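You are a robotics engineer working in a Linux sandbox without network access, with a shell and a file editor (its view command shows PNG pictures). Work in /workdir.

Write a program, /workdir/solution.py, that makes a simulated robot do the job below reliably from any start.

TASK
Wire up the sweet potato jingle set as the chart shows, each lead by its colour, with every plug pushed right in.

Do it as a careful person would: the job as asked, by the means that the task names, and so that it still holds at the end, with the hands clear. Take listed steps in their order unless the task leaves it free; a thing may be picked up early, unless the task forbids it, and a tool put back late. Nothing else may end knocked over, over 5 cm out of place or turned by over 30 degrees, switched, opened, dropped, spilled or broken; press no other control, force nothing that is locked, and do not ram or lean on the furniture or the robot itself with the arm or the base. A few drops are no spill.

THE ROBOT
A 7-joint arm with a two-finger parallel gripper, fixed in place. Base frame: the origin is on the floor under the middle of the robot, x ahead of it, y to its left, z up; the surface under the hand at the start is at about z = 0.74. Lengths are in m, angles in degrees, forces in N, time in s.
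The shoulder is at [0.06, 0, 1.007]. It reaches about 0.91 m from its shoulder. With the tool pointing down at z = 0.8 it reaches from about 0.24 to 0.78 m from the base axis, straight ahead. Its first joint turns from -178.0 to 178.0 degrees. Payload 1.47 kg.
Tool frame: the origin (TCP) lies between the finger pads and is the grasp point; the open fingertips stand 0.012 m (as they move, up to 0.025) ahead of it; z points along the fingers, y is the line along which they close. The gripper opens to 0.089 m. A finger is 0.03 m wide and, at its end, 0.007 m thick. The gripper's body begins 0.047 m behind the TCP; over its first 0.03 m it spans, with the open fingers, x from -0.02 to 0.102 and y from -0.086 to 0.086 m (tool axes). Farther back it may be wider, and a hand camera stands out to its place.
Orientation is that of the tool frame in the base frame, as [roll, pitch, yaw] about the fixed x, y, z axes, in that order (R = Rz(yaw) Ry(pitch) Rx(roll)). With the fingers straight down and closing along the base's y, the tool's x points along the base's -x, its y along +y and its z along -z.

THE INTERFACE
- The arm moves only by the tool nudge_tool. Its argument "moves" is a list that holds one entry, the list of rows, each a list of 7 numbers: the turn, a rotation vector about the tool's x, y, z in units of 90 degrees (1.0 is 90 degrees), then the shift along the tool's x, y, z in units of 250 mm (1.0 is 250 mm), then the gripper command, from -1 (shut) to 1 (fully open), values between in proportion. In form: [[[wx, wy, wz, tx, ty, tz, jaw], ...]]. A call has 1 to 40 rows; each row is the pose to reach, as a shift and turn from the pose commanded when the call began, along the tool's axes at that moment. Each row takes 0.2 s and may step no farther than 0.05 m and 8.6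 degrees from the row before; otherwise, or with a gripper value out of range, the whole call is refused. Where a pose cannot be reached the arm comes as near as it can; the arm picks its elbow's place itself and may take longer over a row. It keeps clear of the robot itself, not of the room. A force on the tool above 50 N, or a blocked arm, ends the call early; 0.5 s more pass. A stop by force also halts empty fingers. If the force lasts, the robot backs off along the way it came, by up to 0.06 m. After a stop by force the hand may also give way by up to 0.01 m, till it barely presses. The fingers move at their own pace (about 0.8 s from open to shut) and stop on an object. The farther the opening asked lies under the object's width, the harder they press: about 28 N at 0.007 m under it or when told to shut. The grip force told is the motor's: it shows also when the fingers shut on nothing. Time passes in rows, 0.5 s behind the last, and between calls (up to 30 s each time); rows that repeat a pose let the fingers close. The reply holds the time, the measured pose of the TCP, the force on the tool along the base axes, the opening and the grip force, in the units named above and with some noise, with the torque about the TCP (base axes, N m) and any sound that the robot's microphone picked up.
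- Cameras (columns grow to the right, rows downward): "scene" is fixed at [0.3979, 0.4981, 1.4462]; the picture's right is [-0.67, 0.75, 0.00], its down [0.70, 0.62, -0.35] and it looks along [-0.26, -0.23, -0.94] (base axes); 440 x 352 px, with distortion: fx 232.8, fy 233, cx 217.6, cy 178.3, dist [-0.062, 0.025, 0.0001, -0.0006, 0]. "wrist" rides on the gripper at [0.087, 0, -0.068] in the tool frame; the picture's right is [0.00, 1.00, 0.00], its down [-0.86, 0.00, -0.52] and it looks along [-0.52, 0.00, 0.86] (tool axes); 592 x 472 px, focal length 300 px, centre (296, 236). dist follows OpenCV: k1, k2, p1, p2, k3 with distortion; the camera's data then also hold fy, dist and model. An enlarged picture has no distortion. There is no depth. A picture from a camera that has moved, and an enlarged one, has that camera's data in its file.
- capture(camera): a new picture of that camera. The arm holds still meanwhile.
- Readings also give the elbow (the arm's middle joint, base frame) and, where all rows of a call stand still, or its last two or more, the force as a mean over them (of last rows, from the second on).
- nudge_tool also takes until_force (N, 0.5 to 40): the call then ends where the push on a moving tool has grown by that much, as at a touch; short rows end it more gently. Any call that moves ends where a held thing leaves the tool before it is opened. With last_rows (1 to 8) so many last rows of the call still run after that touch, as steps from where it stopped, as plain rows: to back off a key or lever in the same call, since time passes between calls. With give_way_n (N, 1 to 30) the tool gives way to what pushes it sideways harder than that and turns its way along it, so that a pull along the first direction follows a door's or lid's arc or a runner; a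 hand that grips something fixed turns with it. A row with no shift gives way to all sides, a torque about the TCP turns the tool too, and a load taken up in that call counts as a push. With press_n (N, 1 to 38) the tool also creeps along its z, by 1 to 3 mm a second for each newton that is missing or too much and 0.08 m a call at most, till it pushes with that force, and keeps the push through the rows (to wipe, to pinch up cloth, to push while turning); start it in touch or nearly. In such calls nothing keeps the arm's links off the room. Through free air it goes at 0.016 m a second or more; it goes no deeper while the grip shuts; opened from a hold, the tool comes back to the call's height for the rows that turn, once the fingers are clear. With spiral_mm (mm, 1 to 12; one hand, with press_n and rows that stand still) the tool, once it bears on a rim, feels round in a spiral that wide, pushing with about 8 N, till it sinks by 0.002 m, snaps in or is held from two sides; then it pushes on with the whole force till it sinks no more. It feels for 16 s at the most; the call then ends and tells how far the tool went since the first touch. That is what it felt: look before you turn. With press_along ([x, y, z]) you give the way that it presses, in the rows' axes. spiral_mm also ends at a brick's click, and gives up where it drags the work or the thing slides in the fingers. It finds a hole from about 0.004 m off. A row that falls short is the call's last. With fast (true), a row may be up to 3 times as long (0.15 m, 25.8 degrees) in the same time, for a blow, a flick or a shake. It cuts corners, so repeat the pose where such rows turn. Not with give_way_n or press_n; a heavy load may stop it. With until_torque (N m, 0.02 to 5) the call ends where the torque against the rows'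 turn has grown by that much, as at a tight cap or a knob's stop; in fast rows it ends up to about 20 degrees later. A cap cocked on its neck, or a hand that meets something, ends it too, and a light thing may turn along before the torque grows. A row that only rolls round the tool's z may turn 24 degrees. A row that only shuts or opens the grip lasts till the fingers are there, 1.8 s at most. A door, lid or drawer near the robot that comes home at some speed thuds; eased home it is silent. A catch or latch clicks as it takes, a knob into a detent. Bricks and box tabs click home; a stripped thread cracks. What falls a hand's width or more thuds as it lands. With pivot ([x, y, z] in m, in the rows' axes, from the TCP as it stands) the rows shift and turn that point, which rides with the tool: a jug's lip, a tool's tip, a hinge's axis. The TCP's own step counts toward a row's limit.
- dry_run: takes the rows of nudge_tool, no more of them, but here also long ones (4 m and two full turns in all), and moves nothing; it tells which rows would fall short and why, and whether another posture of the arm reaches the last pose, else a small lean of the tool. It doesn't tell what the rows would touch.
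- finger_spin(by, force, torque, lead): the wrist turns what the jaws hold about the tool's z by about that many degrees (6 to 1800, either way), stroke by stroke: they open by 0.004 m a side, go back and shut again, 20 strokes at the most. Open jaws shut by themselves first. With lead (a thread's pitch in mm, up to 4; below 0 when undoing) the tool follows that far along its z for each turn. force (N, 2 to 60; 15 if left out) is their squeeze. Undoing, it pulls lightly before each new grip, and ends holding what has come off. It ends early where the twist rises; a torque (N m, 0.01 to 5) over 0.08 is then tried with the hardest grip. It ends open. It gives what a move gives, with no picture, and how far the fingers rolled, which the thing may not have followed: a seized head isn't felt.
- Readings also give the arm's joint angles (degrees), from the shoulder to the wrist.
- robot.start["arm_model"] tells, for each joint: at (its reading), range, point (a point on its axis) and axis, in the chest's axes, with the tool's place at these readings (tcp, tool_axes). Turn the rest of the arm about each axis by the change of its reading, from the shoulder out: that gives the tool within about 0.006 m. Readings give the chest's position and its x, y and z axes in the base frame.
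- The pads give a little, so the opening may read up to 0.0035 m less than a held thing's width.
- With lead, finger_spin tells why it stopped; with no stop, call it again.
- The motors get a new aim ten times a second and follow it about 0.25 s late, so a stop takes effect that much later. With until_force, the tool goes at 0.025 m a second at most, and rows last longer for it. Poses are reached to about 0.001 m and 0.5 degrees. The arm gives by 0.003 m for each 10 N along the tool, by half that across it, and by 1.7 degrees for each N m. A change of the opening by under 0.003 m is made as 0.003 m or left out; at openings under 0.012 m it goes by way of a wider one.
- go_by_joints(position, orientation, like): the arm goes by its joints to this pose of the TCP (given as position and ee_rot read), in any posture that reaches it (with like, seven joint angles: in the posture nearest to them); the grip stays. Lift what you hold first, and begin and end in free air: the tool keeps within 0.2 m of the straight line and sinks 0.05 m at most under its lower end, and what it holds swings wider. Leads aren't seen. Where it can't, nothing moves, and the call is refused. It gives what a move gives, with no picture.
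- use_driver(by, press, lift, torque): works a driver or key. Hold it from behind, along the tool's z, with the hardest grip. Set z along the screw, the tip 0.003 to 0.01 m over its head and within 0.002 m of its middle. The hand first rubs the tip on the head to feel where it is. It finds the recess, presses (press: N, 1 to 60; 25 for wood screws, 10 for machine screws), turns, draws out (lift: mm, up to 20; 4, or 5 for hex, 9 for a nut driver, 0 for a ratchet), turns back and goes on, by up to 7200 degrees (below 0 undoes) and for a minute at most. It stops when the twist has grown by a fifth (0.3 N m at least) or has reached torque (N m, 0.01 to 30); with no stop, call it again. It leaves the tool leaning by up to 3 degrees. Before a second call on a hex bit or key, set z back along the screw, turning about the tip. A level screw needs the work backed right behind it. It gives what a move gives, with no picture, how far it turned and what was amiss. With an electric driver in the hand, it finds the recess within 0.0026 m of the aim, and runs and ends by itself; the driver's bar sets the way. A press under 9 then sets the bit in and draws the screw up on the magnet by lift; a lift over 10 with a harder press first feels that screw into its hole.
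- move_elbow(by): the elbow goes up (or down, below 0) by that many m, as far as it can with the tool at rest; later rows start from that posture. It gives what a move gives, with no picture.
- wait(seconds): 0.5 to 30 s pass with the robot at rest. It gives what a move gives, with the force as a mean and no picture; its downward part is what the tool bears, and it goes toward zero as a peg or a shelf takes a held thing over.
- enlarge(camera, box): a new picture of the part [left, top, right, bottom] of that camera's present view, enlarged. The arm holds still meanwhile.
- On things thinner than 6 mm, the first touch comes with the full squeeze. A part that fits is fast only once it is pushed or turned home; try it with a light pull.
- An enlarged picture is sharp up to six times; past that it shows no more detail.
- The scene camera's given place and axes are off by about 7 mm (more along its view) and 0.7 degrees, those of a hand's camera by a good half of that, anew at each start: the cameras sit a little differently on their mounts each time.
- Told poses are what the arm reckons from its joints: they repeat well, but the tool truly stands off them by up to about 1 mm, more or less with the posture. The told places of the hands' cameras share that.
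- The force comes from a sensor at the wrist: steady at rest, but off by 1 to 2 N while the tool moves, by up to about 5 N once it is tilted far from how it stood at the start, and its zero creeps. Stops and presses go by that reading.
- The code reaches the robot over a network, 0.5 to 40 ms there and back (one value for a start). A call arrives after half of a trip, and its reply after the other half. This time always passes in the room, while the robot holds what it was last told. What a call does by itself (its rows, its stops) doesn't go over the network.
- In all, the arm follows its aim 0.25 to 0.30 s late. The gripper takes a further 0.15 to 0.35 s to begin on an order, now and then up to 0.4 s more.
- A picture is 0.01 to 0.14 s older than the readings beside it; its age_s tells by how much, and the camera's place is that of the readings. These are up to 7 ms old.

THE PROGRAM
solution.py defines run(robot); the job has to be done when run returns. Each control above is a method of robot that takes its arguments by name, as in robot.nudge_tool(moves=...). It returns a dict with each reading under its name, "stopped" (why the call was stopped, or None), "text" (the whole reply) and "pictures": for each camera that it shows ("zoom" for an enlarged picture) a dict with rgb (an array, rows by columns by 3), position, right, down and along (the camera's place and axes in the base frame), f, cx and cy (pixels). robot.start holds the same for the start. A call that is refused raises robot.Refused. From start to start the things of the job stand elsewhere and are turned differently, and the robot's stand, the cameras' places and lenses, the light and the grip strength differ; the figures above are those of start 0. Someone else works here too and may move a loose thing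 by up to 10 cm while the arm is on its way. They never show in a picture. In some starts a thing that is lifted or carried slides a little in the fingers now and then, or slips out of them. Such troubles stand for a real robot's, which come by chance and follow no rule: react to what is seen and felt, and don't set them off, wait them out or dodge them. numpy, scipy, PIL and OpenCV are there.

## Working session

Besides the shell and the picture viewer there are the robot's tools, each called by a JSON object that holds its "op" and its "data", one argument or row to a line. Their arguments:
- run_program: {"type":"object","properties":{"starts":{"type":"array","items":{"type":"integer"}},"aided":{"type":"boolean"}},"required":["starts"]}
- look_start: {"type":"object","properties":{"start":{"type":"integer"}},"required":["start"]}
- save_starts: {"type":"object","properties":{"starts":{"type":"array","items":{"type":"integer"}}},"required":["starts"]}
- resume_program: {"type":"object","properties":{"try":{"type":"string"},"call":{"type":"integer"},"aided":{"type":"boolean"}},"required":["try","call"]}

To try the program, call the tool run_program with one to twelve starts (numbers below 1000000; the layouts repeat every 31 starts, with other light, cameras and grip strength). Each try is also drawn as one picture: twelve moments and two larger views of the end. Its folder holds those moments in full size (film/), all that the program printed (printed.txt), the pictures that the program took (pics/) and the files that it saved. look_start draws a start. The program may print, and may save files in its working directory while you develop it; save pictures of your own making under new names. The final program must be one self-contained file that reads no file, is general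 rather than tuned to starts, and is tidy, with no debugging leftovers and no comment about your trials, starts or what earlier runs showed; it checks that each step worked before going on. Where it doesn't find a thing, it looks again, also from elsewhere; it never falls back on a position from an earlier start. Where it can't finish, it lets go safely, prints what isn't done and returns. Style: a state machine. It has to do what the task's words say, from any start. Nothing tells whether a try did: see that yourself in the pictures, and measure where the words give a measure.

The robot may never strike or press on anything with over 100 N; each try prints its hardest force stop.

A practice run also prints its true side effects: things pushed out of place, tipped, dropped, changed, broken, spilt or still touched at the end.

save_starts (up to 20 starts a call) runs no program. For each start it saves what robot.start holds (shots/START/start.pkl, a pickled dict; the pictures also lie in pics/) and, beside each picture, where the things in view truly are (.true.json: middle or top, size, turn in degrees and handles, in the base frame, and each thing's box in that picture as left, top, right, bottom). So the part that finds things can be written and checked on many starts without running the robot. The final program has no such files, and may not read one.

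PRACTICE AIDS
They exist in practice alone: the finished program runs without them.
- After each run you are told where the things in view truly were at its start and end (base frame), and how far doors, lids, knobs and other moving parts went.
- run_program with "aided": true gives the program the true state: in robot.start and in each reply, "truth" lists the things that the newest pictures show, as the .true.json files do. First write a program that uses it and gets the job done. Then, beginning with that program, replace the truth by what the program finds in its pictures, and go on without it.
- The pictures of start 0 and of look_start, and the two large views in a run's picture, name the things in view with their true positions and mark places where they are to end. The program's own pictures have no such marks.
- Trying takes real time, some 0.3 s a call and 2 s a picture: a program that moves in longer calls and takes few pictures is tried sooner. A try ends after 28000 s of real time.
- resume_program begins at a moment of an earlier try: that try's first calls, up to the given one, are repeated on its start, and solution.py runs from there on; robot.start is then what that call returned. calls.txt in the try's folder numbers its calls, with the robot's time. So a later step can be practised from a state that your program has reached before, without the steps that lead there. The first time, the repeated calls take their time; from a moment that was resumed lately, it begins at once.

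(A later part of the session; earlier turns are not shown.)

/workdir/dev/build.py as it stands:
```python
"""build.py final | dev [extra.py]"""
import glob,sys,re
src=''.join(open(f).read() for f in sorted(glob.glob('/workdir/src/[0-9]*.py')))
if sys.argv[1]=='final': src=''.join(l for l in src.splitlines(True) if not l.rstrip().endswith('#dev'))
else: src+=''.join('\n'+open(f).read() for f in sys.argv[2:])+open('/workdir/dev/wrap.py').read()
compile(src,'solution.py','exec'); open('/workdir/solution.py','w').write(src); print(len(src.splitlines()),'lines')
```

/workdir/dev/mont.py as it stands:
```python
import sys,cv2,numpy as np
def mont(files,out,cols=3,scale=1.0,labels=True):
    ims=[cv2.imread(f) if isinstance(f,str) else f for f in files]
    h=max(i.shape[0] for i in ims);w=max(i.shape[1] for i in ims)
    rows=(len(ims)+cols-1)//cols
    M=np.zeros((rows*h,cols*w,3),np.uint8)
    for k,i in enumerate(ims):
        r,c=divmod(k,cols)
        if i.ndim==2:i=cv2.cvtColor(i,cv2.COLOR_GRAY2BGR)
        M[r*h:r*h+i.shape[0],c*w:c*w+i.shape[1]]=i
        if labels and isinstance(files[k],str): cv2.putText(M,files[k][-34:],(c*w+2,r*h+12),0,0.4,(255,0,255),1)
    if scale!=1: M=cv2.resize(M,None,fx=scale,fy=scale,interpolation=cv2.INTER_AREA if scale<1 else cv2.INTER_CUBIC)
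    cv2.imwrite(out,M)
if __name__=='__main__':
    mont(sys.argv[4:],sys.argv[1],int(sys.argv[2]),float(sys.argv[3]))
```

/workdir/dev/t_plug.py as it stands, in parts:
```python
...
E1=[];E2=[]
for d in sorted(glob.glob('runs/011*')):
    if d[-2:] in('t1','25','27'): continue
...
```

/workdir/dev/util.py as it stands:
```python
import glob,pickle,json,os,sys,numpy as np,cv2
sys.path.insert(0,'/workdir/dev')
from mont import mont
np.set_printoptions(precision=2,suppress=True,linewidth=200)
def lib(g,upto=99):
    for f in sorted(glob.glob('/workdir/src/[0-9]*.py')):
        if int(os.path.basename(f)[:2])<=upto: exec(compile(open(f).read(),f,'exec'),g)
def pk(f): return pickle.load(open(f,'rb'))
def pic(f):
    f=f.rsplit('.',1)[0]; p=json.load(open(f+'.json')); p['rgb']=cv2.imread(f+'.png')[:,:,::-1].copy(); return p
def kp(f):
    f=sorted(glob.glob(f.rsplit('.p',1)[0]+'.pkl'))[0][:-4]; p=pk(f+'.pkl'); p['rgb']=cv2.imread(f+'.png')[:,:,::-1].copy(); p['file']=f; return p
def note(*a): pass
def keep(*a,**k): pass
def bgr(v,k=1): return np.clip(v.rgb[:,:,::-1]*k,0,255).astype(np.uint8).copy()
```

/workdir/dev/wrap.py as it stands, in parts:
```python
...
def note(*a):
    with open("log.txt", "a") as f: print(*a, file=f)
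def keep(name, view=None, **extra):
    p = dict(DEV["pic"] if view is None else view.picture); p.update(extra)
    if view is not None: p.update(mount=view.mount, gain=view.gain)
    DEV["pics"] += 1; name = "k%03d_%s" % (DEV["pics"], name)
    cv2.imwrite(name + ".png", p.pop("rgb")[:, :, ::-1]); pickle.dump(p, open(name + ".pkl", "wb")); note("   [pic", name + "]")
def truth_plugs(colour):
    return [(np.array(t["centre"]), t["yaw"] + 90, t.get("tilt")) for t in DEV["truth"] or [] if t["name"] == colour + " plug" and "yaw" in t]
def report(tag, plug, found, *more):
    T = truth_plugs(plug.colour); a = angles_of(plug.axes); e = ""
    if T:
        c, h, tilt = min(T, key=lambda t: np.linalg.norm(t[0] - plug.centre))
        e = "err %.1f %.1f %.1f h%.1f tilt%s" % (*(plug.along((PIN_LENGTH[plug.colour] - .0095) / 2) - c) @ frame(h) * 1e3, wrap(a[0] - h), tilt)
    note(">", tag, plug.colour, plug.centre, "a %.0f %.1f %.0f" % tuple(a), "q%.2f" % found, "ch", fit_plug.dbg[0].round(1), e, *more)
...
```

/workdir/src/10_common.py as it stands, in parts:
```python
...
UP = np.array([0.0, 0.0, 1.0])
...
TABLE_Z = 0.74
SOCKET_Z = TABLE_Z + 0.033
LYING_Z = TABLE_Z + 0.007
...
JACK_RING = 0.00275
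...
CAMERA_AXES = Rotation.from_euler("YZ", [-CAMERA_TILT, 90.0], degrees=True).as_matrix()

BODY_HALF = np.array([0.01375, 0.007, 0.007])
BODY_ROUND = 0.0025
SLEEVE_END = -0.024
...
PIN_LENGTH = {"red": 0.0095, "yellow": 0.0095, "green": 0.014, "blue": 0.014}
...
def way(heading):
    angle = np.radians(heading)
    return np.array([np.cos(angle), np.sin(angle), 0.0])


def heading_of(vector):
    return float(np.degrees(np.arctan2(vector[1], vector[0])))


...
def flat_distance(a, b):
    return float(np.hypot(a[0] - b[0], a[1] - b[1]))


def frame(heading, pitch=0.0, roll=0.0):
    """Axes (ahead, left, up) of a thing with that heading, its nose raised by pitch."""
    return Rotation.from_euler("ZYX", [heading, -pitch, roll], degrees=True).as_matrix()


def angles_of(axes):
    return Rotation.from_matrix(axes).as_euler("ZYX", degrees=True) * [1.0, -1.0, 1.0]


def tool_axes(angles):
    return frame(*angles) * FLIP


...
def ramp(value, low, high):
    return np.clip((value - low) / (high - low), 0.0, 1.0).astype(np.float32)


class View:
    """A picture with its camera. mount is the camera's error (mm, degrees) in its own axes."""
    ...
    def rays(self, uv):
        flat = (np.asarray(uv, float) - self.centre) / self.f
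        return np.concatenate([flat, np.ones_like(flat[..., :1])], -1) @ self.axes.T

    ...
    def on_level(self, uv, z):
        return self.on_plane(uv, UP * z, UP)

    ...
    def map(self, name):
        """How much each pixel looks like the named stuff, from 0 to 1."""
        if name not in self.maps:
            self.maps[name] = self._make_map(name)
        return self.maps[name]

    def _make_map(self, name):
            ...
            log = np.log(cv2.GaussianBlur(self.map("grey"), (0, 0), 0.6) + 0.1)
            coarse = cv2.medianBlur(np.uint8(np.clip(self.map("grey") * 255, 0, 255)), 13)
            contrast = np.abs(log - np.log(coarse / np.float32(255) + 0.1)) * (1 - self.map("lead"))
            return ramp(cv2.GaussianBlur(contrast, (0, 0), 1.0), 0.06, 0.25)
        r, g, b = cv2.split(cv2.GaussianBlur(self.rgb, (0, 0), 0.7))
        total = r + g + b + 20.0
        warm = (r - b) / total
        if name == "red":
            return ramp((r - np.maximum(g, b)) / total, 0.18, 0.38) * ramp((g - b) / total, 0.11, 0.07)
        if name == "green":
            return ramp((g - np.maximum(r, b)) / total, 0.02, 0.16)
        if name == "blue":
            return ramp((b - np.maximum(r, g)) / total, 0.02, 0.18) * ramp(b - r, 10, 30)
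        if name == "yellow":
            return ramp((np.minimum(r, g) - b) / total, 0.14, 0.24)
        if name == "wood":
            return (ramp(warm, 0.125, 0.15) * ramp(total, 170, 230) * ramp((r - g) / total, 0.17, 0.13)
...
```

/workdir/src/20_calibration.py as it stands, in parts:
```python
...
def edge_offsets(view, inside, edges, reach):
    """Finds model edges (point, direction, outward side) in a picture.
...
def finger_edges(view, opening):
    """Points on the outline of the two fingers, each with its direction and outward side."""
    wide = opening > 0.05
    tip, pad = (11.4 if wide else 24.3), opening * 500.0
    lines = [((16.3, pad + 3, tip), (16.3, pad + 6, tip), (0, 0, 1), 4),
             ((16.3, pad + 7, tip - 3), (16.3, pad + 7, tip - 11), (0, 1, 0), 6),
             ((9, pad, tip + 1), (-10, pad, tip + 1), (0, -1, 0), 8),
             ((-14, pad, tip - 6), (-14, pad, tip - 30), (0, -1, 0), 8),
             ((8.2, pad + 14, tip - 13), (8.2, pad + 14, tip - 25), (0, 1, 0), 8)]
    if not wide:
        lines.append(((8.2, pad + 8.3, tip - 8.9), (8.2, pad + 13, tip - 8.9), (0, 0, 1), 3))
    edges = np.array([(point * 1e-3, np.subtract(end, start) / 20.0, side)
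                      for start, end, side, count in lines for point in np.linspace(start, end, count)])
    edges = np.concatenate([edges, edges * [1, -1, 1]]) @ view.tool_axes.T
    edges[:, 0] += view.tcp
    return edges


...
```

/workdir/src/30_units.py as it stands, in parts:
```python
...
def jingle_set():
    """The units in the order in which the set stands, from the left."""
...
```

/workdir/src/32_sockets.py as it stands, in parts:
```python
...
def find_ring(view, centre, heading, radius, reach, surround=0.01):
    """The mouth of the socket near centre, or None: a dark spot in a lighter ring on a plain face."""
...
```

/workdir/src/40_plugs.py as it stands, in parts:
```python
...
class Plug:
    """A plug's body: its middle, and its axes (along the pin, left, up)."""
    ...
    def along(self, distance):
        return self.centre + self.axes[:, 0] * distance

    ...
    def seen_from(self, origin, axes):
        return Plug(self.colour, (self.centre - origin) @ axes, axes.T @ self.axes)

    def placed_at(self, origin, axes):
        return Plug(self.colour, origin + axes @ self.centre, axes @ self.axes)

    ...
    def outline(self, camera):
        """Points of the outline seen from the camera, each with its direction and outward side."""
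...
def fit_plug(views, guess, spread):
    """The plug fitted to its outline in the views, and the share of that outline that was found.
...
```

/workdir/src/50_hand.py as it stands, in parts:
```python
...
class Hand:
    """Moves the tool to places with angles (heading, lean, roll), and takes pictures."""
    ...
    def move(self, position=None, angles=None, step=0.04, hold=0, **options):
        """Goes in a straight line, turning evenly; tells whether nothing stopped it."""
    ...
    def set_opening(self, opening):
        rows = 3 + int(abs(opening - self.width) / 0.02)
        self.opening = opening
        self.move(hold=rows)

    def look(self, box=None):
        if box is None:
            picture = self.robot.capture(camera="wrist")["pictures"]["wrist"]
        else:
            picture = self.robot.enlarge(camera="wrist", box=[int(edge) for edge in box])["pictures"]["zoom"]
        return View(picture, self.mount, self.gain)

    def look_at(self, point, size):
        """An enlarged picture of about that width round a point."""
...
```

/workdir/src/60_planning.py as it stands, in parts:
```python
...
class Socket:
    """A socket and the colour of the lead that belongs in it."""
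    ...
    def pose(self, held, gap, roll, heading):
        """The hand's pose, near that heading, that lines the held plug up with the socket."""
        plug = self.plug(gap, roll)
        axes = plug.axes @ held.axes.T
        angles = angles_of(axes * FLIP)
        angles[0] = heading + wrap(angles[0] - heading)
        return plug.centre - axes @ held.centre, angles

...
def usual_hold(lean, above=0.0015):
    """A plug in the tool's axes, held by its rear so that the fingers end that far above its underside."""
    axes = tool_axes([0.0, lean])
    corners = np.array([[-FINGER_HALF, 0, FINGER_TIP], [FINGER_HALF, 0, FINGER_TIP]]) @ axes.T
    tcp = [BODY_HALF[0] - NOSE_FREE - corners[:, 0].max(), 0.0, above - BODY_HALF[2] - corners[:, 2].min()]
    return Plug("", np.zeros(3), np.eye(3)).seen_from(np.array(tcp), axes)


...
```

```bash
cd /workdir; cat > dev/lg.sh <<'E'
# condensed log
grep -E '^>|^stance|^pushed|spiral|Traceback|Error|^== (let_go|shift|drag|review|reseat|put)|stopp|reach|force of|^!' $1/log.txt | sed -e 's/press_n=.. spiral_mm=4//' -e 's/ \+/ /g' -e 's/\[(.*//' -e 's/ch \[[^]]*\]//' | cut -c1-${2:-210}
E
sh dev/lg.sh runs/013_start0 | grep -v '^> top'
```

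```text
stance speaker (404.9515871800051, 12.0, -8.0) 
> hover blue [0.2844 0.5795 0.7448] a -40 -2.5 1 q0.64  err -0.7 -0.5 -2.3 h0.6 tilt90
> held blue [0.2853 0.5791 0.7447] a -40 -2.7 -0 q0.28  err 0.9 -1.0 -2.4 h-0.4 tilt90
== let_go
stance sensor (404.9515871800051, 9.0, 0.0) 
> hover green [0.4215 0.3586 0.7446] a 165 -0.7 -3 q0.68  err -0.2 -0.2 -2.4 h-0.3 tilt90
> held green [0.4208 0.3575 0.7457] a 165 -5.3 0 q0.79  err 0.2 1.0 -1.5 h-0.1 tilt90
> held green [0.2173 0.646 0.7719] a 45 5.1 -0 q0.88  err 0.4 0.5 -1.9 h0.0 tilt95
 #71 t155/197 0.2307 0.6637 0.7966 a 45 -2 -2 F -4 -1 2 w13.9 q 57 65 40 54 -37 75 -135 stopped in row 5: it sank and bears again, or is held from two sides; the commanded pose is now the measured one heard: sn
pushed [ 3.3701 1.0005 -3.946 ]
> held green [0.2336 0.6661 0.7696] a 45 -14.1 -2 q0.85  err 0.6 0.3 -4.9 h-0.4 tilt89
> seat green [0.2325 0.6648 0.773 ] a 45 -0.8 -2 q1.00  err -1.0 0.2 -1.0 h-0.0 tilt89 gap -0.8
stance player (404.96768652645767, 3.0, 0.0) 
> hover green [0.4292 0.452 0.7429] a 37 0.2 0 q1.00  err 1.0 -0.3 -4.1 h-0.4 tilt90
> held green [0.4297 0.4525 0.743 ] a 36 1.1 0 q0.95  err 1.7 -0.2 -3.9 h0.4 tilt90
> held green [0.3441 0.5206 0.7724] a 45 1.6 -0 q0.98  err 2.0 -0.4 -4.5 h0.1 tilt89
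 #105 t222/284 0.3552 0.5310 0.7958 a 45 -2 -1 F -1 1 -1 w13.9 q 44 41 21 90 -17 54 -154 stopped in row 5: it sank and bears again, or is held from two sides; the commanded pose is now the measured one
pushed [-1.4523 0.3583 -3.1096]
> held green [0.3592 0.5354 0.7706] a 45 -2.2 -1 q0.93  err 2.0 0.8 -4.5 h0.3 tilt87
> seat green [0.358 0.5333 0.773 ] a 45 -1.7 -0 q1.00  err -0.4 0.2 -2.1 h-0.0 tilt87 gap 3.8
stance lantern (44.95158718000515, 14.0, 0.0) 
> hover yellow [0.4087 0.269 0.744 ] a 121 -0.5 -1 q0.69  err 0.7 1.1 -3.0 h-0.7 tilt90
> held yellow [0.4075 0.2695 0.7437] a 121 1.7 0 q0.76  err 2.1 0.5 -3.3 h0.2 tilt90
> held yellow [0.6087 0.2612 0.7724] a 45 1.1 -0 q0.88  err 2.0 1.1 -3.6 h0.2 tilt88
 #135 t282/365 0.6190 0.2715 0.7983 a 45 6 2 F 4 -1 -5 w13.9 q 18 37 8 95 -2 43 160 stopped in row 5: the force on the tool passed its limit at 53 N (the readings are from after the stop); the commanded pose is
pushed [ 4.3389 0.4172 -3.1022]
> held yellow [0.6239 0.2782 0.7704] a 46 -0.5 2 q0.80  err 2.8 0.2 -4.6 h0.6 tilt86
> seat yellow [0.6219 0.2755 0.773 ] a 45 -1.8 1 q1.00  err -0.4 -0.2 -2.0 h0.4 tilt87 gap -0.5
stance player (44.96768652645767, 3.0, 12.0) 
> hover yellow [0.3643 0.242 0.7427] a 121 0.4 -1 q0.68  err 1.2 0.0 -4.3 h-0.6 tilt90
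> held yellow [0.363 0.2424 0.7426] a 122 3.3 0 q0.88  err 2.2 1.0 -4.4 h-0.3 tilt90
> held yellow [0.4143 0.4561 0.772 ] a 45 0.9 12 q0.91  err 2.4 0.6 -5.0 h-0.2 tilt86
 #165 t345/451 0.4317 0.4645 0.7980 a 47 -10 12 F -5 -0 3 w13.9 q 44 43 4 83 10 65 176 stopped in row 5: it sank and bears again, or is held from two sides; the commanded pose is now the measured one
pushed [ 0.7881 0.2073 -3.4353]
> held yellow [0.4282 0.469 0.7697] a 47 -9.6 12 q0.70  err 2.2 1.9 -7.3 h1.8 tilt81
> seat yellow [0.4263 0.4659 0.7728] a 46 -0.1 10 q1.00  err -0.5 0.5 -1.2 h0.4 tilt89 gap 3.1
stance speaker (404.9515871800051, 12.0, -8.0) 
> hover blue [0.2852 0.5801 0.7454] a -40 -1.4 4 q0.72  err -0.4 0.4 -1.6 h0.0 tilt90
> held blue [0.2857 0.5799 0.7452] a -40 -2.4 0 q0.26  err 0.7 -0.2 -1.9 h-0.2 tilt90
== let_go
stance battery (404.95158718000516, 6.0, 12.0) 
> hover red [0.1091 0.493 0.7458] a -60 -0.4 1 q0.84  err 0.1 0.1 -1.2 h0.7 tilt90
 #199 t413/523 0.1062 0.5018 0.7765 a -60 5 0 F -1 0 2 w28.4 q 98 26 -13 116 4 42 -36 until_force=6 stopped in row 4: the force on the tool changed by as much as was asked; the commanded pose now lies on the ro
> held red [0.1106 0.4931 0.7453] a -60 0.2 0 q0.98  err -0.3 -0.3 -1.7 h-0.0 tilt90
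> held red [0.1205 0.7501 0.7727] a 45 0.3 12 q0.95  err -0.3 0.5 -2.3 h-0.1 tilt90
 #209 t443/582 0.1335 0.7546 0.8041 a 45 2 11 F -13 -0 2 w13.9 q 79 74 10 30 -2 68 -142 out of reach, approached as far as the arm can: row 5 (row 5: the arm is stretched; short by 0.0 m and 0.0 degrees) heard:
pushed [ 1.4291 0.7743 -0.6733]
> held red [0.1343 0.7646 0.7728] a 46 -3.5 11 q0.85  err -0.1 0.9 -2.2 h0.8 tilt87
> seat red [0.1338 0.7637 0.7731] a 46 -1.1 12 q1.00  err -1.1 0.7 -1.9 h0.6 tilt87 gap -0.8
stance player (404.96768652645767, 3.0, 0.0) 
> hover red [0.1287 0.5392 0.7455] a -47 0.0 1 q0.85  err -0.3 -0.0 -1.5 h0.0 tilt90
> held red [0.1295 0.539 0.745 ] a -47 1.0 -0 q0.95  err 0.4 0.4 -2.0 h0.1 tilt90
> held red [0.3138 0.5563 0.7714] a 45 1.1 -0 q0.93  err 0.1 0.4 -2.6 h-0.1 tilt89
 #240 t515/682 0.3244 0.5672 0.7963 a 45 -2 0 F -3 0 0 w13.9 q 55 43 13 84 -10 56 -155 stopped in row 5: it sank and bears again, or is held from two sides; the commanded pose is now the measured one heard: sna
pushed [ 1.877 0.5025 -1.6567]
> held red [0.3283 0.5714 0.7713] a 45 -2.2 0 q0.81  err 0.5 0.1 -3.7 h-0.1 tilt87
> seat red [0.3272 0.5707 0.773 ] a 45 -1.0 1 q1.00  err -0.7 0.3 -2.0 h-0.1 tilt87 gap -0.9
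stance speaker (404.9515871800051, 12.0, -8.0) 
> hover blue [0.2849 0.5802 0.7445] a -40 0.2 0 q0.60  err -0.1 -0.4 -2.5 h-0.2 tilt90
stance player (404.96768652645767, 3.0, 0.0) 
> hover green [0.3586 0.5345 0.7715] a 45 -2.6 -0 q1.00  err 0.9 0.6 -3.6 h0.0 tilt87
> held green [0.3583 0.5347 0.7719] a 45 -4.1 -0 q0.88  err 0.8 1.0 -3.3 h0.3 tilt87
 #274 t575/738 0.3546 0.5306 0.7921 a 45 -0 -0 F 0 0 -0 w13.9 q 36 43 32 92 -27 53 -148 until_force=8 stopped in row 1: the force on the tool changed by as much as was asked; the commanded pose now lies on the 
== let_go
stance player (404.96768652645767, 3.0, 0.0) 
> hover yellow [0.4284 0.4672 0.7704] a 46 -0.8 3 q0.81  err 1.9 -0.1 -3.6 h-0.1 tilt89
> held yellow [0.4282 0.4675 0.7695] a 46 3.8 0 q0.91  err 1.9 0.2 -4.5 h-0.2 tilt91
 #295 t612/770 0.4241 0.4632 0.7909 a 46 2 0 F -0 1 -1 w13.9 q 38 35 16 101 -13 44 -166 until_force=8 stopped in row 2: the force on the tool changed by as much as was asked; the commanded pose now lies on the 
== let_go
stance player (404.96768652645767, 3.0, 0.0) 
> hover green [0.3589 0.5345 0.7712] a 45 -0.4 -0 q1.00  err 1.2 0.4 -3.8 h0.2 tilt87
> held green [0.3592 0.5349 0.771 ] a 46 -1.2 0 q0.83  err 1.6 0.6 -4.0 h0.6 tilt87
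 #316 t650/802 0.3544 0.5295 0.7917 a 46 2 0 F -0 0 -0 w13.9 q 35 41 32 96 -28 49 -147 until_force=8 stopped in row 2: the force on the tool changed by as much as was asked; the commanded pose now lies on the r
== let_go
stance player (404.96768652645767, 3.0, 0.0) 
> hover yellow [0.428 0.4674 0.7694] a 46 2.2 0 q1.00  err 1.7 0.2 -4.6 h-0.3 tilt91
> held yellow [0.4287 0.4683 0.7692] a 46 4.3 0 q0.95  err 2.9 0.4 -4.8 h-0.5 tilt91
 #337 t685/830 0.4231 0.4623 0.7902 a 45 5 0 F -1 1 -1 w13.9 q 38 33 15 105 -14 39 -164 until_force=8 stopped in row 2: the force on the tool changed by as much as was asked; the commanded pose now lies on the 
== let_go
```

View /workdir/runs/013_start0/film.png

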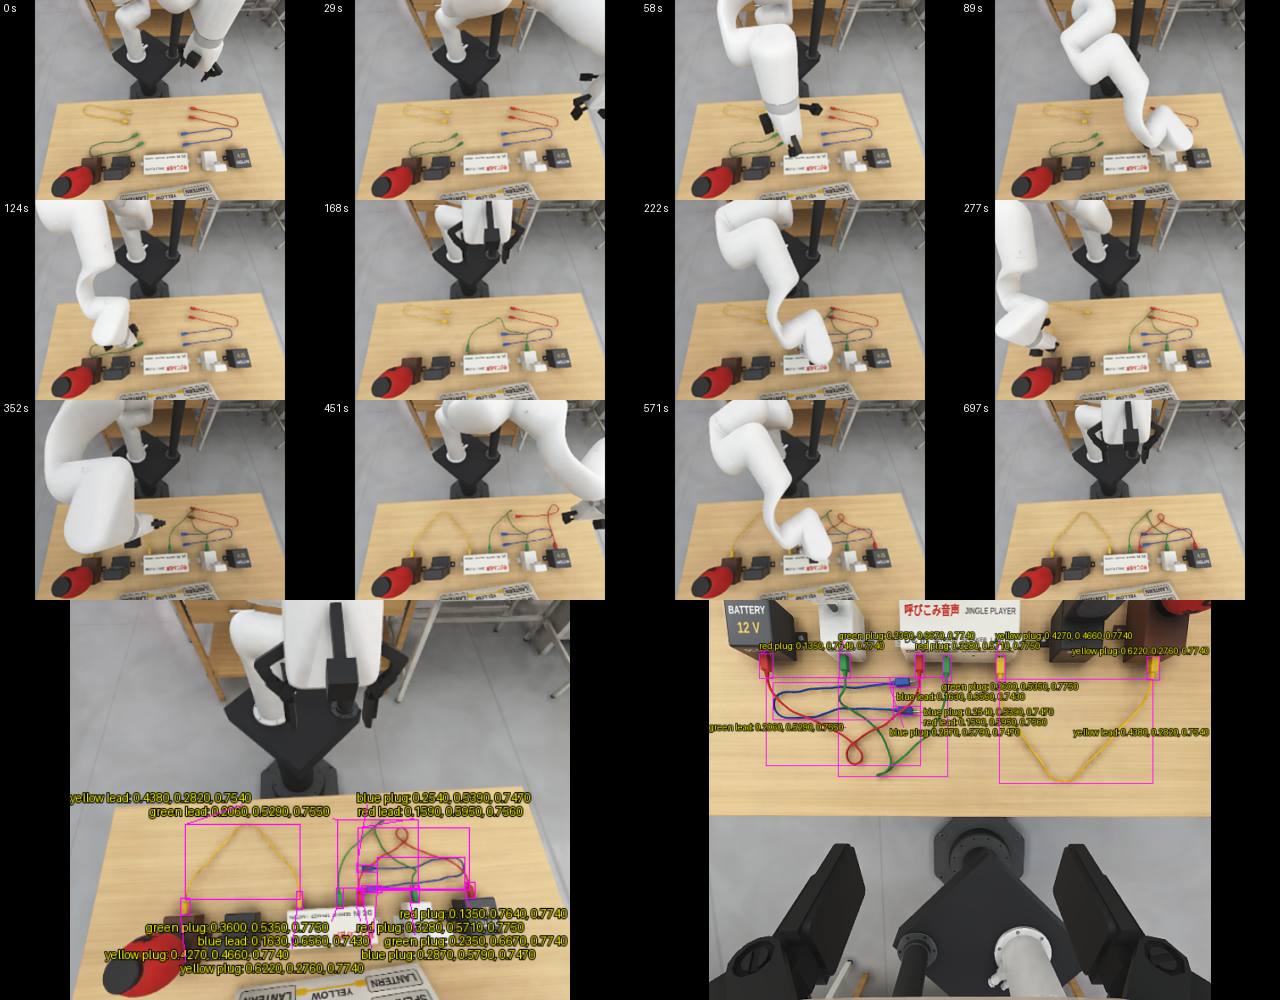

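```bash
cd /workdir && grep -h -o 'heard.*' runs/013*/log.txt | sort | uniq -c; cat > /tmp/d.py <<'E'
import sys; sys.path.insert(0,'dev')
from util import *
lib(globals(),50); ims=[]
for f in ('0/k*hov_blue','0/k*held_blue','6/k*hov_blue','6/k*held_blue','0/k*hov_yellow','1/k*hov_yellow','1/k*held_yellow','1/k*hov_red','1/k*held_red','0/k*hov_green'):
  try: p=kp('runs/013_start'+f)
  except: continue
  v=View(p,p['mount'],p['gain']); c=f.split('_')[-1]
  ims+=[bgr(v)[:,150:440],cv2.cvtColor(np.uint8(v.map(c)*255),cv2.COLOR_GRAY2BGR)[:,150:440]]; print(f,v.rgb[230:240,290:300].mean((0,1)),p['gain'])
mont([i.copy() for i in ims],'/tmp/m1.png',10,.6)
E
python3 /tmp/d.py
```

```text
      8 heard: snap
0/k*hov_blue [ 41.28  62.1  108.3 ] [0.91 0.89 0.82]
0/k*held_blue [29.15 38.09 60.29] [0.91 0.89 0.82]
6/k*hov_blue [ 41.5   60.21 105.99] [0.9  0.85 0.75]
0/k*hov_yellow [170.16 133.02  42.37] [0.91 0.89 0.82]
1/k*hov_yellow [209.07 164.65  49.51] [0.89 0.84 0.76]
1/k*hov_red [163.21  49.72  43.82] [0.89 0.84 0.76]
1/k*held_red [89.45 37.16 34.05] [0.89 0.84 0.76]
0/k*hov_green [38.06 87.29 42.84] [0.91 0.89 0.82]
```

View /tmp/m1.png

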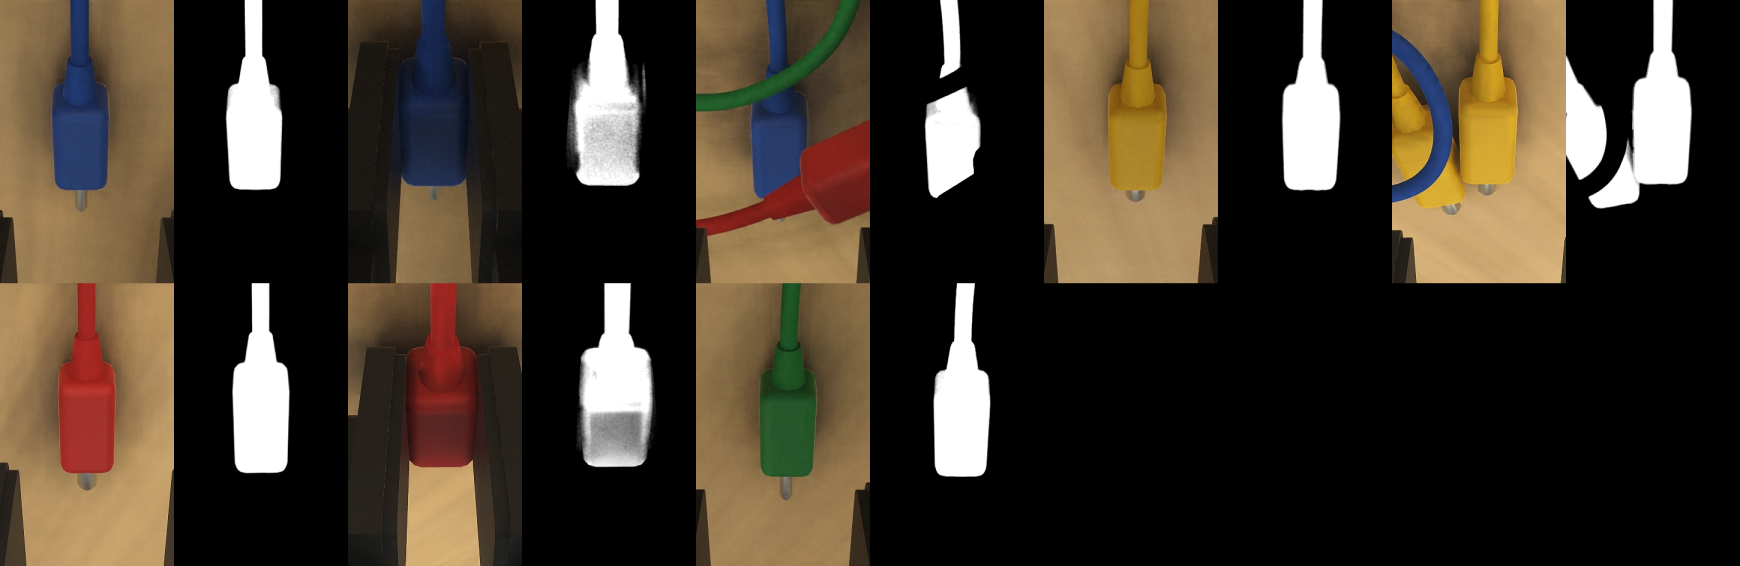

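```bash
cd /workdir && sh dev/lg.sh runs/013_start1 150 | grep -v -E '^> top|^stance|^pushed' | head -48; cat > dev/t_bias.py <<'E'
from util import *
lib(globals(),50)
def tru(p,c): return [(np.array(t['centre'])-way(t['yaw']+90)*(PIN_LENGTH[c]-.0095)/2,t['yaw']+90) for t in p['truth'] if t['name']==c+' plug']
for d in sorted(glob.glob(sys.argv[1])):
  for n in('top','hov'):
    E=[]
    for f in sorted(glob.glob(f'{d}/k*_{n}_*.pkl')):
        p=kp(f); c=f[:-4].split('_')[-1]; v=View(p,p['mount'],p['gain']); c0=v.on_level([296,236],LYING_Z); T=tru(p,c)
        if not T: continue
        t=min(T,key=lambda t:flat_distance(t[0],c0))
        if t[0][2]>.7475 or flat_distance(t[0],c0)>.02: continue
        a,q=fit_plug([v],Plug(c,t[0],frame(t[1])),(5,5,.01,.01,.01,10)); sw=fit_plug.dbg[0][6]
        if q>.85: E.append(np.r_[(a.centre-t[0])@frame(heading_of(-v.tool_axes[:,0]))*1e3,(a.centre-t[0])@way(t[1])*1e3,sw,q][[0,1,3,4,5]])
    if E: print(d,n,len(E),np.mean(E,0),np.std(E,0)[:3],p['mount'])
E
python3 dev/t_bias.py 'runs/013*'
```

```text
> hover blue [0.3871 0.3764 0.744 ] a -41 2.7 1 q0.78  err 0.6 0.5 -2.9 h0.6 tilt90
> held blue [0.3887 0.3763 0.7438] a -41 4.5 -0 q0.54  err 1.8 0.0 -3.1 h0.6 tilt90
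> held blue [0.5765 0.2166 0.7728] a 45 -0.4 -20 q0.66  err 2.3 -0.6 -3.2 h0.2 tilt86
 #58 t120/151 0.5879 0.2386 0.7957 a 45 -1 -19 F 6 -1 -4 w14.1 q 15 33 17 104 -39 47 -168 stopped in row 5: it sank and bears again, or is held from t
> held blue [0.5956 0.2331 0.7689] a 44 -3.2 -19 q0.67  err 3.5 -1.1 -6.2 h-1.1 tilt88
> seat blue [0.5921 0.2312 0.7731] a 44 -0.4 -18 q0.98  err -0.3 0.0 -0.9 h-0.7 tilt89 gap 2.0
> hover blue [0.3862 0.3 0.7428] a 52 1.1 0 q1.00  err -0.9 -0.4 -4.1 h-156.9 tilt90
 #78 t163/196 0.3825 0.2948 0.7712 a 52 4 -0 F -0 -0 2 w28.1 q 23 14 18 139 -9 24 176 until_force=6 stopped in row 4: the force on the tool changed by
> held blue [0.3867 0.3008 0.743 ] a 52 2.3 0 q0.55  err -1.9 -0.0 -3.9 h176.9 tilt90
> held blue [0.4474 0.345 0.7722] a 45 3.5 4 q0.63  err -2.8 0.2 -4.6 h152.9 tilt88
 #89 t196/260 0.4623 0.3557 0.8002 a 46 -2 2 F -8 6 -0 w14.1 q 40 27 1 109 1 46 174 
> held blue [0.4644 0.3597 0.7703] a 46 1.0 2 q0.60  err -2.0 1.6 -4.7 h120.8 tilt86
> seat blue [0.4627 0.3577 0.773 ] a 46 -1.1 3 q1.00  err -0.5 -0.6 -2.1 h121.1 tilt86 gap 4.3
> hover red [0.2211 0.3873 0.7413] a -18 17.4 0 q0.70  err 2.2 0.0 -5.7 h0.2 tilt90
> held red [0.222 0.3877 0.7419] a -18 17.3 0 q0.70  err 2.9 0.7 -5.1 h0.3 tilt90
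> held red [0.191 0.6078 0.7729] a 45 -0.2 0 q0.67  err 1.3 -0.1 -6.1 h0.4 tilt73
 #120 t265/357 0.2048 0.6222 0.8061 a 45 -8 -0 F -5 -2 2 w14.1 q 83 50 -12 69 14 70 -156 stopped in row 5: it sank and bears again, or is held from tw
> held red [0.2048 0.6219 0.7766] a 45 -8.8 -0 q0.56  err 2.6 0.1 -5.4 h0.3 tilt68
> seat red [0.1996 0.6169 0.773 ] a 45 -0.5 -0 q1.00  err -1.7 0.2 1.0 h0.2 tilt96 gap 6.5
> hover red [0.2049 0.338 0.7411] a -20 17.1 0 q0.70  err 2.1 -0.2 -5.9 h0.6 tilt90
> held red [0.206 0.3386 0.7419] a -20 17.0 -0 q0.79  err 3.3 -0.3 -5.1 h-0.2 tilt90
> held red [0.1908 0.6098 0.7747] a 45 -1.6 0 q0.84  err 3.2 0.7 -4.3 h0.1 tilt75
 #152 t330/448 0.1984 0.6120 0.8079 a 45 4 -1 F -2 -1 2 w14.1 q 93 40 -19 90 12 50 -153 stopped in row 5: it sank and bears again, or is held from two
> held red [0.2032 0.6163 0.7774] a 45 1.9 -1 q0.70  err 3.2 0.1 -6.6 h-0.4 tilt79
> seat red [0.1868 0.6003 0.773 ] a 43 -0.1 -7 q0.43  err -6.3 1.2 5.0 h-3.5 tilt110 gap 27.4
> hover yellow [0.362 0.1655 0.7442] a 95 -0.0 -2 q0.68  err 0.5 -0.0 -2.8 h-1.0 tilt90
 #170 t366/488 0.3647 0.1560 0.7796 a 95 14 -0 F 1 1 3 w27.8 q 54 -2 -30 158 33 23 79 until_force=6 stopped in row 3: the force on the tool changed by
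== let_go
> hover green [0.4524 0.318 0.7451] a 142 -0.7 0 q0.68  err 0.6 -0.1 -1.9 h0.6 tilt90
> held green [0.4518 0.3178 0.7453] a 142 -4.9 0 q0.92  err 0.9 0.4 -1.9 h-0.3 tilt90
> held green [0.2862 0.5054 0.7722] a 45 9.7 -0 q1.00  err 1.2 0.1 -2.4 h0.2 tilt99
 #200 t439/621 0.3037 0.5231 0.7973 a 45 -4 -0 F -2 1 -0 w14.1 q 40 39 29 96 -20 55 -148 stopped in row 5: it sank and bears again, or is held from tw
> held green [0.3051 0.5246 0.7694] a 45 -2.9 -0 q0.84  err 1.4 0.3 -4.7 h-0.0 tilt90
> seat green [0.3033 0.5229 0.773 ] a 45 -0.9 0 q1.00  err -1.1 0.4 -1.0 h-0.0 tilt90 gap -0.2
> hover green [0.3288 0.2829 0.7449] a 177 2.7 -1 q0.85  err 0.5 0.0 -2.0 h-0.6 tilt90
> held green [0.3276 0.2826 0.7451] a 177 -3.0 0 q0.80  err 1.6 0.4 -2.0 h-0.0 tilt90
> held green [0.4141 0.3781 0.7714] a 44 6.5 8 q0.90  err 1.6 0.7 -2.4 h-0.8 tilt96
 #234 t502/724 0.4343 0.3924 0.7982 a 46 -6 9 F -5 0 3 w14.1 q 44 31 -1 103 12 53 171 stopped in row 5: it sank and bears again, or is held from two s
> held green [0.433 0.3972 0.77 ] a 46 -6.6 9 q0.74  err 1.7 0.9 -5.3 h0.9 tilt88
> seat green [0.4317 0.3951 0.773 ] a 45 -0.7 9 q0.96  err -0.7 0.3 -1.0 h0.2 tilt89 gap -0.4
> hover blue [0.4635 0.3587 0.7713] a 46 -0.2 1 q0.91  err -0.8 1.5 -3.7 h114.7 tilt89
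> held blue [0.4639 0.3589 0.771 ] a 46 1.6 -0 q0.71  err -0.7 2.0 -4.0 h108.5 tilt89
 #263 t556/785 0.4593 0.3543 0.7947 a 45 3 -0 F 0 0 0 w14.1 q 63 26 -22 116 15 38 166 until_force=8 stopped in row 1: the force on the tool changed by
== let_go
> hover blue [0.4636 0.3584 0.7708] a 46 0.5 0 q1.00  err -1.4 -0.5 -3.2 h-155.9 tilt90
> held blue [0.4641 0.3589 0.7703] a 46 2.4 0 q0.85  err 0.6 -1.6 -3.6 h-91.8 tilt90
 #282 t593/825 0.4585 0.3530 0.7947 a 46 3 0 F -0 0 0 w14.1 q 41 24 1 117 0 36 175 until_force=8 stopped in row 2: the force on the tool changed by as
== let_go
runs/013_start0 top 9 [-0.99 -0.06  0.03 -0.08  1.  ] [0.39 0.39 0.58] [ 0.21  1.86 -1.05  0.13  0.23 -0.09]
runs/013_start0 hov 9 [-2.   -0.08 -2.   -0.23  0.96] [0.55 0.52 0.55] [ 0.21  1.86 -1.05  0.13  0.23 -0.09]
runs/013_start1 top 8 [-0.92 -0.18  0.47 -0.06  0.98] [0.3  0.38 0.29] [-1.26 -3.39  3.2  -0.24 -0.35  0.21]
runs/013_start1 hov 6 [-1.59  0.02 -1.59 -0.21  1.  ] [0.47 0.27 0.47] [-1.26 -3.39  3.2  -0.24 -0.35  0.21]
runs/013_start6 top 6 [-1.72 -1.62  0.54 -0.07  1.  ] [0.2  0.32 1.59] [ 1.47  0.78 -1.52  0.36 -0.12  0.07]
runs/013_start6 hov 6 [-1.28  0.02 -1.28 -0.18  1.  ] [1.33 0.43 1.33] [ 1.47  0.78 -1.52  0.36 -0.12  0.07]
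```

```bash
cd /workdir && python3 - <<'E'
p='/workdir/src/10_common.py'; s=open(p).read()
s=s.replace("ramp((r - np.maximum(g, b)) / total, 0.18, 0.38) * ramp((g - b) / total, 0.11, 0.07)","ramp((r - g - np.abs(g - b)) / total, 0.08, 0.26)")
open(p,'w').write(s)
E
cat > dev/t_model.py <<'E'
from util import *
lib(globals(),50)
def tru(p,c): return [(np.array(t['centre'])-way(t['yaw']+90)*(PIN_LENGTH[c]-.0095)/2,t['yaw']+90) for t in p['truth'] if t['name']==c+' plug']
O=[]
for d in sorted(glob.glob('runs/013*')+glob.glob('runs/011*')):
  for n in('top','hov','held'):
    for f in sorted(glob.glob(f'{d}/k*_{n}_*.pkl')):
        p=kp(f); c=f[:-4].split('_')[-1]; v=View(p,p['mount'],p['gain']); c0=v.on_level([296,236],LYING_Z); T=tru(p,c)
        if not T: continue
        t=min(T,key=lambda t:flat_distance(t[0],c0))
        if t[0][2]>.7475 or flat_distance(t[0],c0)>.02: continue
        a,q=fit_plug([v],Plug(c,t[0],frame(t[1])),(5,5,.01,.01,.01,10))
        if q<.75: continue
        e=a.outline(v.position); uv,nn,ok=edge_offsets(v,v.map(c),e,round(.001*v.f/np.linalg.norm(a.centre-v.position)))
        ac=np.cross(v.rays(uv+nn[:,::-1]*[-1,1]),v.rays(uv)); ac/=np.linalg.norm(ac,axis=1)[:,None]; loc=(e[ok,0]-a.centre)@a.axes; k=loc[:,0]>-.0145
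        if n=='held': k&=np.abs(e[ok,1]@a.axes[:,1])>.9
        O.append((d,n,v,ac[k],t[0],a.axes))
def res(x,det=False):
    R=[];D={}
    for d,n,v,ac,c,A in O:
        cam=v.position+v.tool_axes@x[:3]*1e-3; nl=ac@A; g=ac@(c-cam)*1e3+nl[:,0]*x[6]+np.abs(nl)@(np.array([x[3],x[4],x[4]])-x[5])+x[5]
        J=nl[:,:2]/.1; o=np.linalg.solve(J.T@J+np.eye(2)/.4**2,-J.T@g/.1); R+=[g/.1+J@o,o/.4]; D.setdefault((d[5:],n),[]).append(np.r_[(A[:,:2]@o)@frame(heading_of(-v.tool_axes[:,0]))[:,:2],np.mean(g+J@o*.1)])
    if det:
        for k in D: print(k,len(D[k]),np.mean(D[k],0))
    return np.concatenate(R)
r=least_squares(res,[0,0,0,13.75,7,2.5,0],loss='soft_l1'); print(r.x,np.sqrt(np.diag(np.linalg.inv(r.jac.T@r.jac))),np.median(abs(r.fun))); res(r.x,True)
E
python3 dev/t_model.py
```

```text
[-0.41  0.17 -1.61 13.82  6.87  2.8   0.08] [0.11 0.07 0.14 0.01 0.01 0.03 0.08] 0.6804872332982668
('011_start1', 'top') 2 [-0.05  0.21 -0.02]
('011_start1', 'hov') 3 [-0.43 -0.18 -0.03]
('011_start10', 'top') 1 [-0.14  1.54  0.02]
('011_start10', 'hov') 1 [0.09 1.76 0.02]
('011_start13', 'hov') 1 [-0.18 -0.11 -0.06]
('011_start27', 'top') 3 [-0.13  0.42  0.05]
('011_start27', 'hov') 4 [ 0.14  0.18 -0.02]
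('011_start7', 'hov') 1 [ 0.9   0.17 -0.02]
('013_start0', 'top') 9 [0.18 0.08 0.01]
('013_start0', 'hov') 9 [-0.42  0.08  0.02]
('013_start0', 'held') 6 [-0.3   0.    0.04]
('013_start1', 'top') 8 [ 0.29 -0.   -0.01]
('013_start1', 'hov') 6 [ 0.07  0.22 -0.01]
('013_start1', 'held') 3 [-0.11  0.    0.03]
('013_start6', 'top') 9 [-0.64 -1.58  0.02]
('013_start6', 'hov') 6 [ 0.33  0.17 -0.04]
('013_start6', 'held') 4 [ 0.23 -0.    0.02]
```

```bash
cd /workdir && python3 - <<'E'
p='/workdir/src/10_common.py'; s=open(p).read()
s=s.replace("SOCKET_Z = TABLE_Z + 0.033","SOCKET_Z = TABLE_Z + 0.0345").replace("[0.01375, 0.007, 0.007]","[0.0138, 0.0069, 0.0069]").replace("BODY_ROUND = 0.0025","BODY_ROUND = 0.0028")
open(p,'w').write(s)
p='/workdir/src/20_calibration.py'; s=open(p).read()
s=s.replace("(11.4 if wide else 24.3)","(9.8 if wide else 22.7)").replace("16.3","15.9").replace("(-14, ","(-14.4, ").replace("8.2,","7.8,")
open(p,'w').write(s)
E
grep -A14 -E '^  #99 ' runs/013_start0/log.txt | cut -c1-150; grep player runs/013_start0/log.txt | head -2
cat > /tmp/d.py <<'E'
import sys; sys.path.insert(0,'dev')
from util import *
for f in sorted(glob.glob('runs/013*/k*seat*.pkl')):
    p=pk(f); c=f[:-4].split('_')[-1]; t=min([t for t in p['truth'] if t['name']==c+' plug'],key=lambda t:np.linalg.norm(t['centre']-p['mouth'])); print(c[0],t['foot_top_z'],t['tilt'],end='; ')
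E
python3 /tmp/d.py
```

```text
  #99 t214/267 0.3349 0.5090 0.8220 a 45 2 0 F -0 0 -1 w13.9 q 42 31 22 103 -16 47 -153 until_force=8 
  #100 t215/271 0.3390 0.5151 0.7972 a 45 2 0 F -0 -0 -0 w13.9 q 43 34 21 102 -18 45 -152 until_force=8 
== push
   [pic k028_held_green]
> held green [0.3441 0.5206 0.7724] a 45 1.6 -0 q0.98 ch [ 0.5  0.1 -0.5 -0.  -1.6  0.  -0.1] err 2.0 -0.4 -4.5 h0.1 tilt89
  #102 t216/273 0.3426 0.5182 0.7983 a 45 1 0 F -0 1 -1 w13.9 q 43 36 21 98 -17 48 -152 
  #103 t218/275 0.3450 0.5187 0.7983 a 45 1 0 F -0 0 -0 w13.9 q 43 36 21 98 -17 48 -153 
  #104 t219/277 0.3434 0.5191 0.7982 a 45 1 0 F -0 0 -0 w13.9 q 43 36 22 98 -17 48 -153 
  #105 t222/284 0.3552 0.5310 0.7958 a 45 -2 -1 F -1 1 -1 w13.9 q 44 41 21 90 -17 54 -154 press_n=36 spiral_mm=4 stopped in row 5: it sank and bears a
pushed [-1.4523  0.3583 -3.1096]
== release
  #106 t224/285 0.3552 0.5310 0.7958 a 45 -2 -1 F 0 0 -1 w13.9 q 44 41 21 90 -17 54 -154 
   [pic k029_held_green]
> held green [0.3592 0.5354 0.7706] a 45 -2.2 -1 q0.93 ch [-0.2  0.1  0.1 -0.  -0.3  0.1  0.1] err 2.0 0.8 -4.5 h0.3 tilt87
  #108 t225/287 0.3552 0.5310 0.7958 a 45 -2 -1 F -0 0 -0 w28.1 q 44 41 21 90 -17 54 -154 
   [pic k006_player]
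player True [0.3872 0.5288 0.773 ] 45.0
g [0.767, 0.782] 89; g [0.767, 0.784] 87; y [0.767, 0.783] 87; y [0.766, 0.783] 89; r [0.766, 0.785] 87; r [0.767, 0.783] 87; b [0.765, 0.784] 89; b [0.766, 0.784] 86; r [0.762, 0.781] 96; r [0.74, 0.781] 128; g [0.767, 0.781] 90; g [0.766, 0.783] 89; g [0.767, 0.782] 89; g [0.767, 0.782] 89; r [0.766, 0.784] 87; r [0.767, 0.783] 87; y [0.766, 0.785] 85; y [0.766, 0.784] 87; 
```

```bash
cd /workdir && sed -i 's/SOCKET_Z = TABLE_Z + 0.0345/SOCKET_Z = TABLE_Z + 0.034/' src/10_common.py && grep -n -E 'SOCKET_Z =|BODY_' src/10_common.py && grep -n -E '15.9|22.7' src/20_calibration.py && cat > dev/x_push.py <<'E'
def run(robot):
    hand=Hand(robot); hand.opening=0.; hand.mount=np.r_[np.array([.21,1.86,-1.05])+np.array([-.4,0,-1.6])@CAMERA_AXES,.13,.23,-.09]; hand.gain=np.array([.91,.89,.82])
    u=jingle_set()[2]; u.face=np.array([.3872,.5288,SOCKET_Z]); u.heading=45.; s=Socket(u,1,'green'); held=usual_hold(3); held.colour='green'
    hand.move(*s.pose(held,.028,0,405),hold=2)
    view=hand.look_at(held.placed_at(hand.position,hand.axes).along(.015),.075); keep('pre',view)
    plug,q=fit_plug([view],held.placed_at(view.tcp,view.tool_axes),(3,.3,.01,.01,.01,.01)); report('held',plug,q); held=plug.seen_from(view.tcp,view.tool_axes)
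    m=find_ring(view,s.mouth,45,JACK_RING,.005,.0064); note('ring',find_ring.dbg,None if m is None else (m-s.mouth)@frame(45)*1e3)
    if m is not None: u.face=u.face+m-s.mouth
    def st(tag):
        p=held.placed_at(hand.position,hand.axes); e=(p.along(BODY_HALF[0])-s.mouth)@frame(45); note('!',tag,(e*1e3).round(1),angles_of(p.axes).round(1),(hand.force@frame(45)).round(1),'snap' in hand.reply['text']); return -e[0]
    hand.move(*s.pose(held,.017,0,405),hold=2,step=.01); st('near')
    hand.move(*s.pose(held,0,0,405),step=.002,until_force=5); g=st('touch')
    for k in range(12):
        hand.move(*s.pose(held,g-.003,0,405),hold=1); g=st('step')
        if 'snap' in hand.reply['text'] or hand.force@s.inward<-38: break
    hand.look(); note(truth_plugs('green'))
    for k in range(4):
        hand.move(*s.pose(held,g-hand.force@s.inward*.0003,0,405),hold=1); g=st('ease')
    hand.set_opening(.028); hand.move(hand.position+UP*.03); keep('seat',hand.look_at(s.plug().centre,.08)); note(truth_plugs('green'))
E
python3 dev/build.py dev dev/x_push.py
```

```text
17:SOCKET_Z = TABLE_Z + 0.034
44:BODY_HALF = np.array([0.0138, 0.0069, 0.0069])
45:BODY_ROUND = 0.0028
23:    tip, pad = (9.8 if wide else 22.7), opening * 500.0
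24:    lines = [((15.9, pad + 3, tip), (15.9, pad + 6, tip), (0, 0, 1), 4),
25:             ((15.9, pad + 7, tip - 3), (15.9, pad + 7, tip - 11), (0, 1, 0), 6),
1183 lines
```

{"op": "resume_program", "data": {
  "try": "runs/013_start0",
  "call": 100,
  "aided": true
}}

```text
start 0: the program ran to its end; ended at 216 s after 1 calls; force stops 0; side effects: jg green lead b is still touched; picture: runs/014_start0/film.png
truly, at the start (base frame, m): red lead middle [0.062, 0.629, 0.743]; red plug middle [0.109, 0.493, 0.747], turned -151.0 degrees; red plug middle [0.155, 0.518, 0.747], turned -151.0 degrees; green lead middle [0.548, 0.313, 0.743]; green plug middle [0.419, 0.359, 0.747], turned 75.0 degrees; green plug middle [0.433, 0.41, 0.747], turned 75.0 degrees; blue lead middle [0.16, 0.653, 0.743]; blue plug middle [0.253, 0.539, 0.747], turned -131.0 degrees; blue plug middle [0.287, 0.578, 0.747], turned -131.0 degrees; yellow lead middle [0.462, 0.134, 0.743]; yellow plug middle [0.365, 0.241, 0.747], turned 32.0 degrees; yellow plug middle [0.41, 0.269, 0.747], turned 32.0 degrees
truly, at the end (base frame, m): red lead middle [0.062, 0.629, 0.743]; red plug middle [0.109, 0.493, 0.747], turned -151.0 degrees; red plug middle [0.155, 0.518, 0.747], turned -151.0 degrees; green lead middle [0.197, 0.531, 0.76]; green plug middle [0.235, 0.667, 0.774], turned -45.0 degrees; green plug middle [0.342, 0.517, 0.774], turned -45.0 degrees; blue lead middle [0.163, 0.656, 0.743]; blue plug middle [0.254, 0.539, 0.747], turned -138.0 degrees; blue plug middle [0.287, 0.578, 0.747], turned -130.0 degrees; yellow lead middle [0.462, 0.134, 0.743]; yellow plug middle [0.365, 0.241, 0.747], turned 32.0 degrees; yellow plug middle [0.41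, 0.269, 0.747], turned 32.0 degrees; wiring chart middle [0.565, 0.7, 0.873], turned -41.0 degrees
l last):
  File "solution.py", line 1181, in run
    try: _run(Spy(robot))
         ~~~~^^^^^^^^^^^^
  File "solution.py", line 1126, in run
    view=hand.look_at(held.placed_at(hand.position,hand.axes).along(.015),.075); keep('pre',view)
  File "solution.py", line 724, in look_at
    whole = self.robot.start["pictures"]["wrist"]
            ~~~~~~~~~~~~~~~~~~~~~~~~~~~~^^^^^^^^^
KeyError: 'wrist'
```

```bash
cd /workdir && grep -v -E '^  #|pic' $(ls -d runs/* | tail -1)/log.txt | cut -c1-170
```

```text
Traceback (most recent call last):
  File "solution.py", line 1181, in run
    try: _run(Spy(robot))
         ~~~~^^^^^^^^^^^^
  File "solution.py", line 1126, in run
    view=hand.look_at(held.placed_at(hand.position,hand.axes).along(.015),.075); keep('pre',view)
  File "solution.py", line 724, in look_at
KeyError: 'wrist'
```

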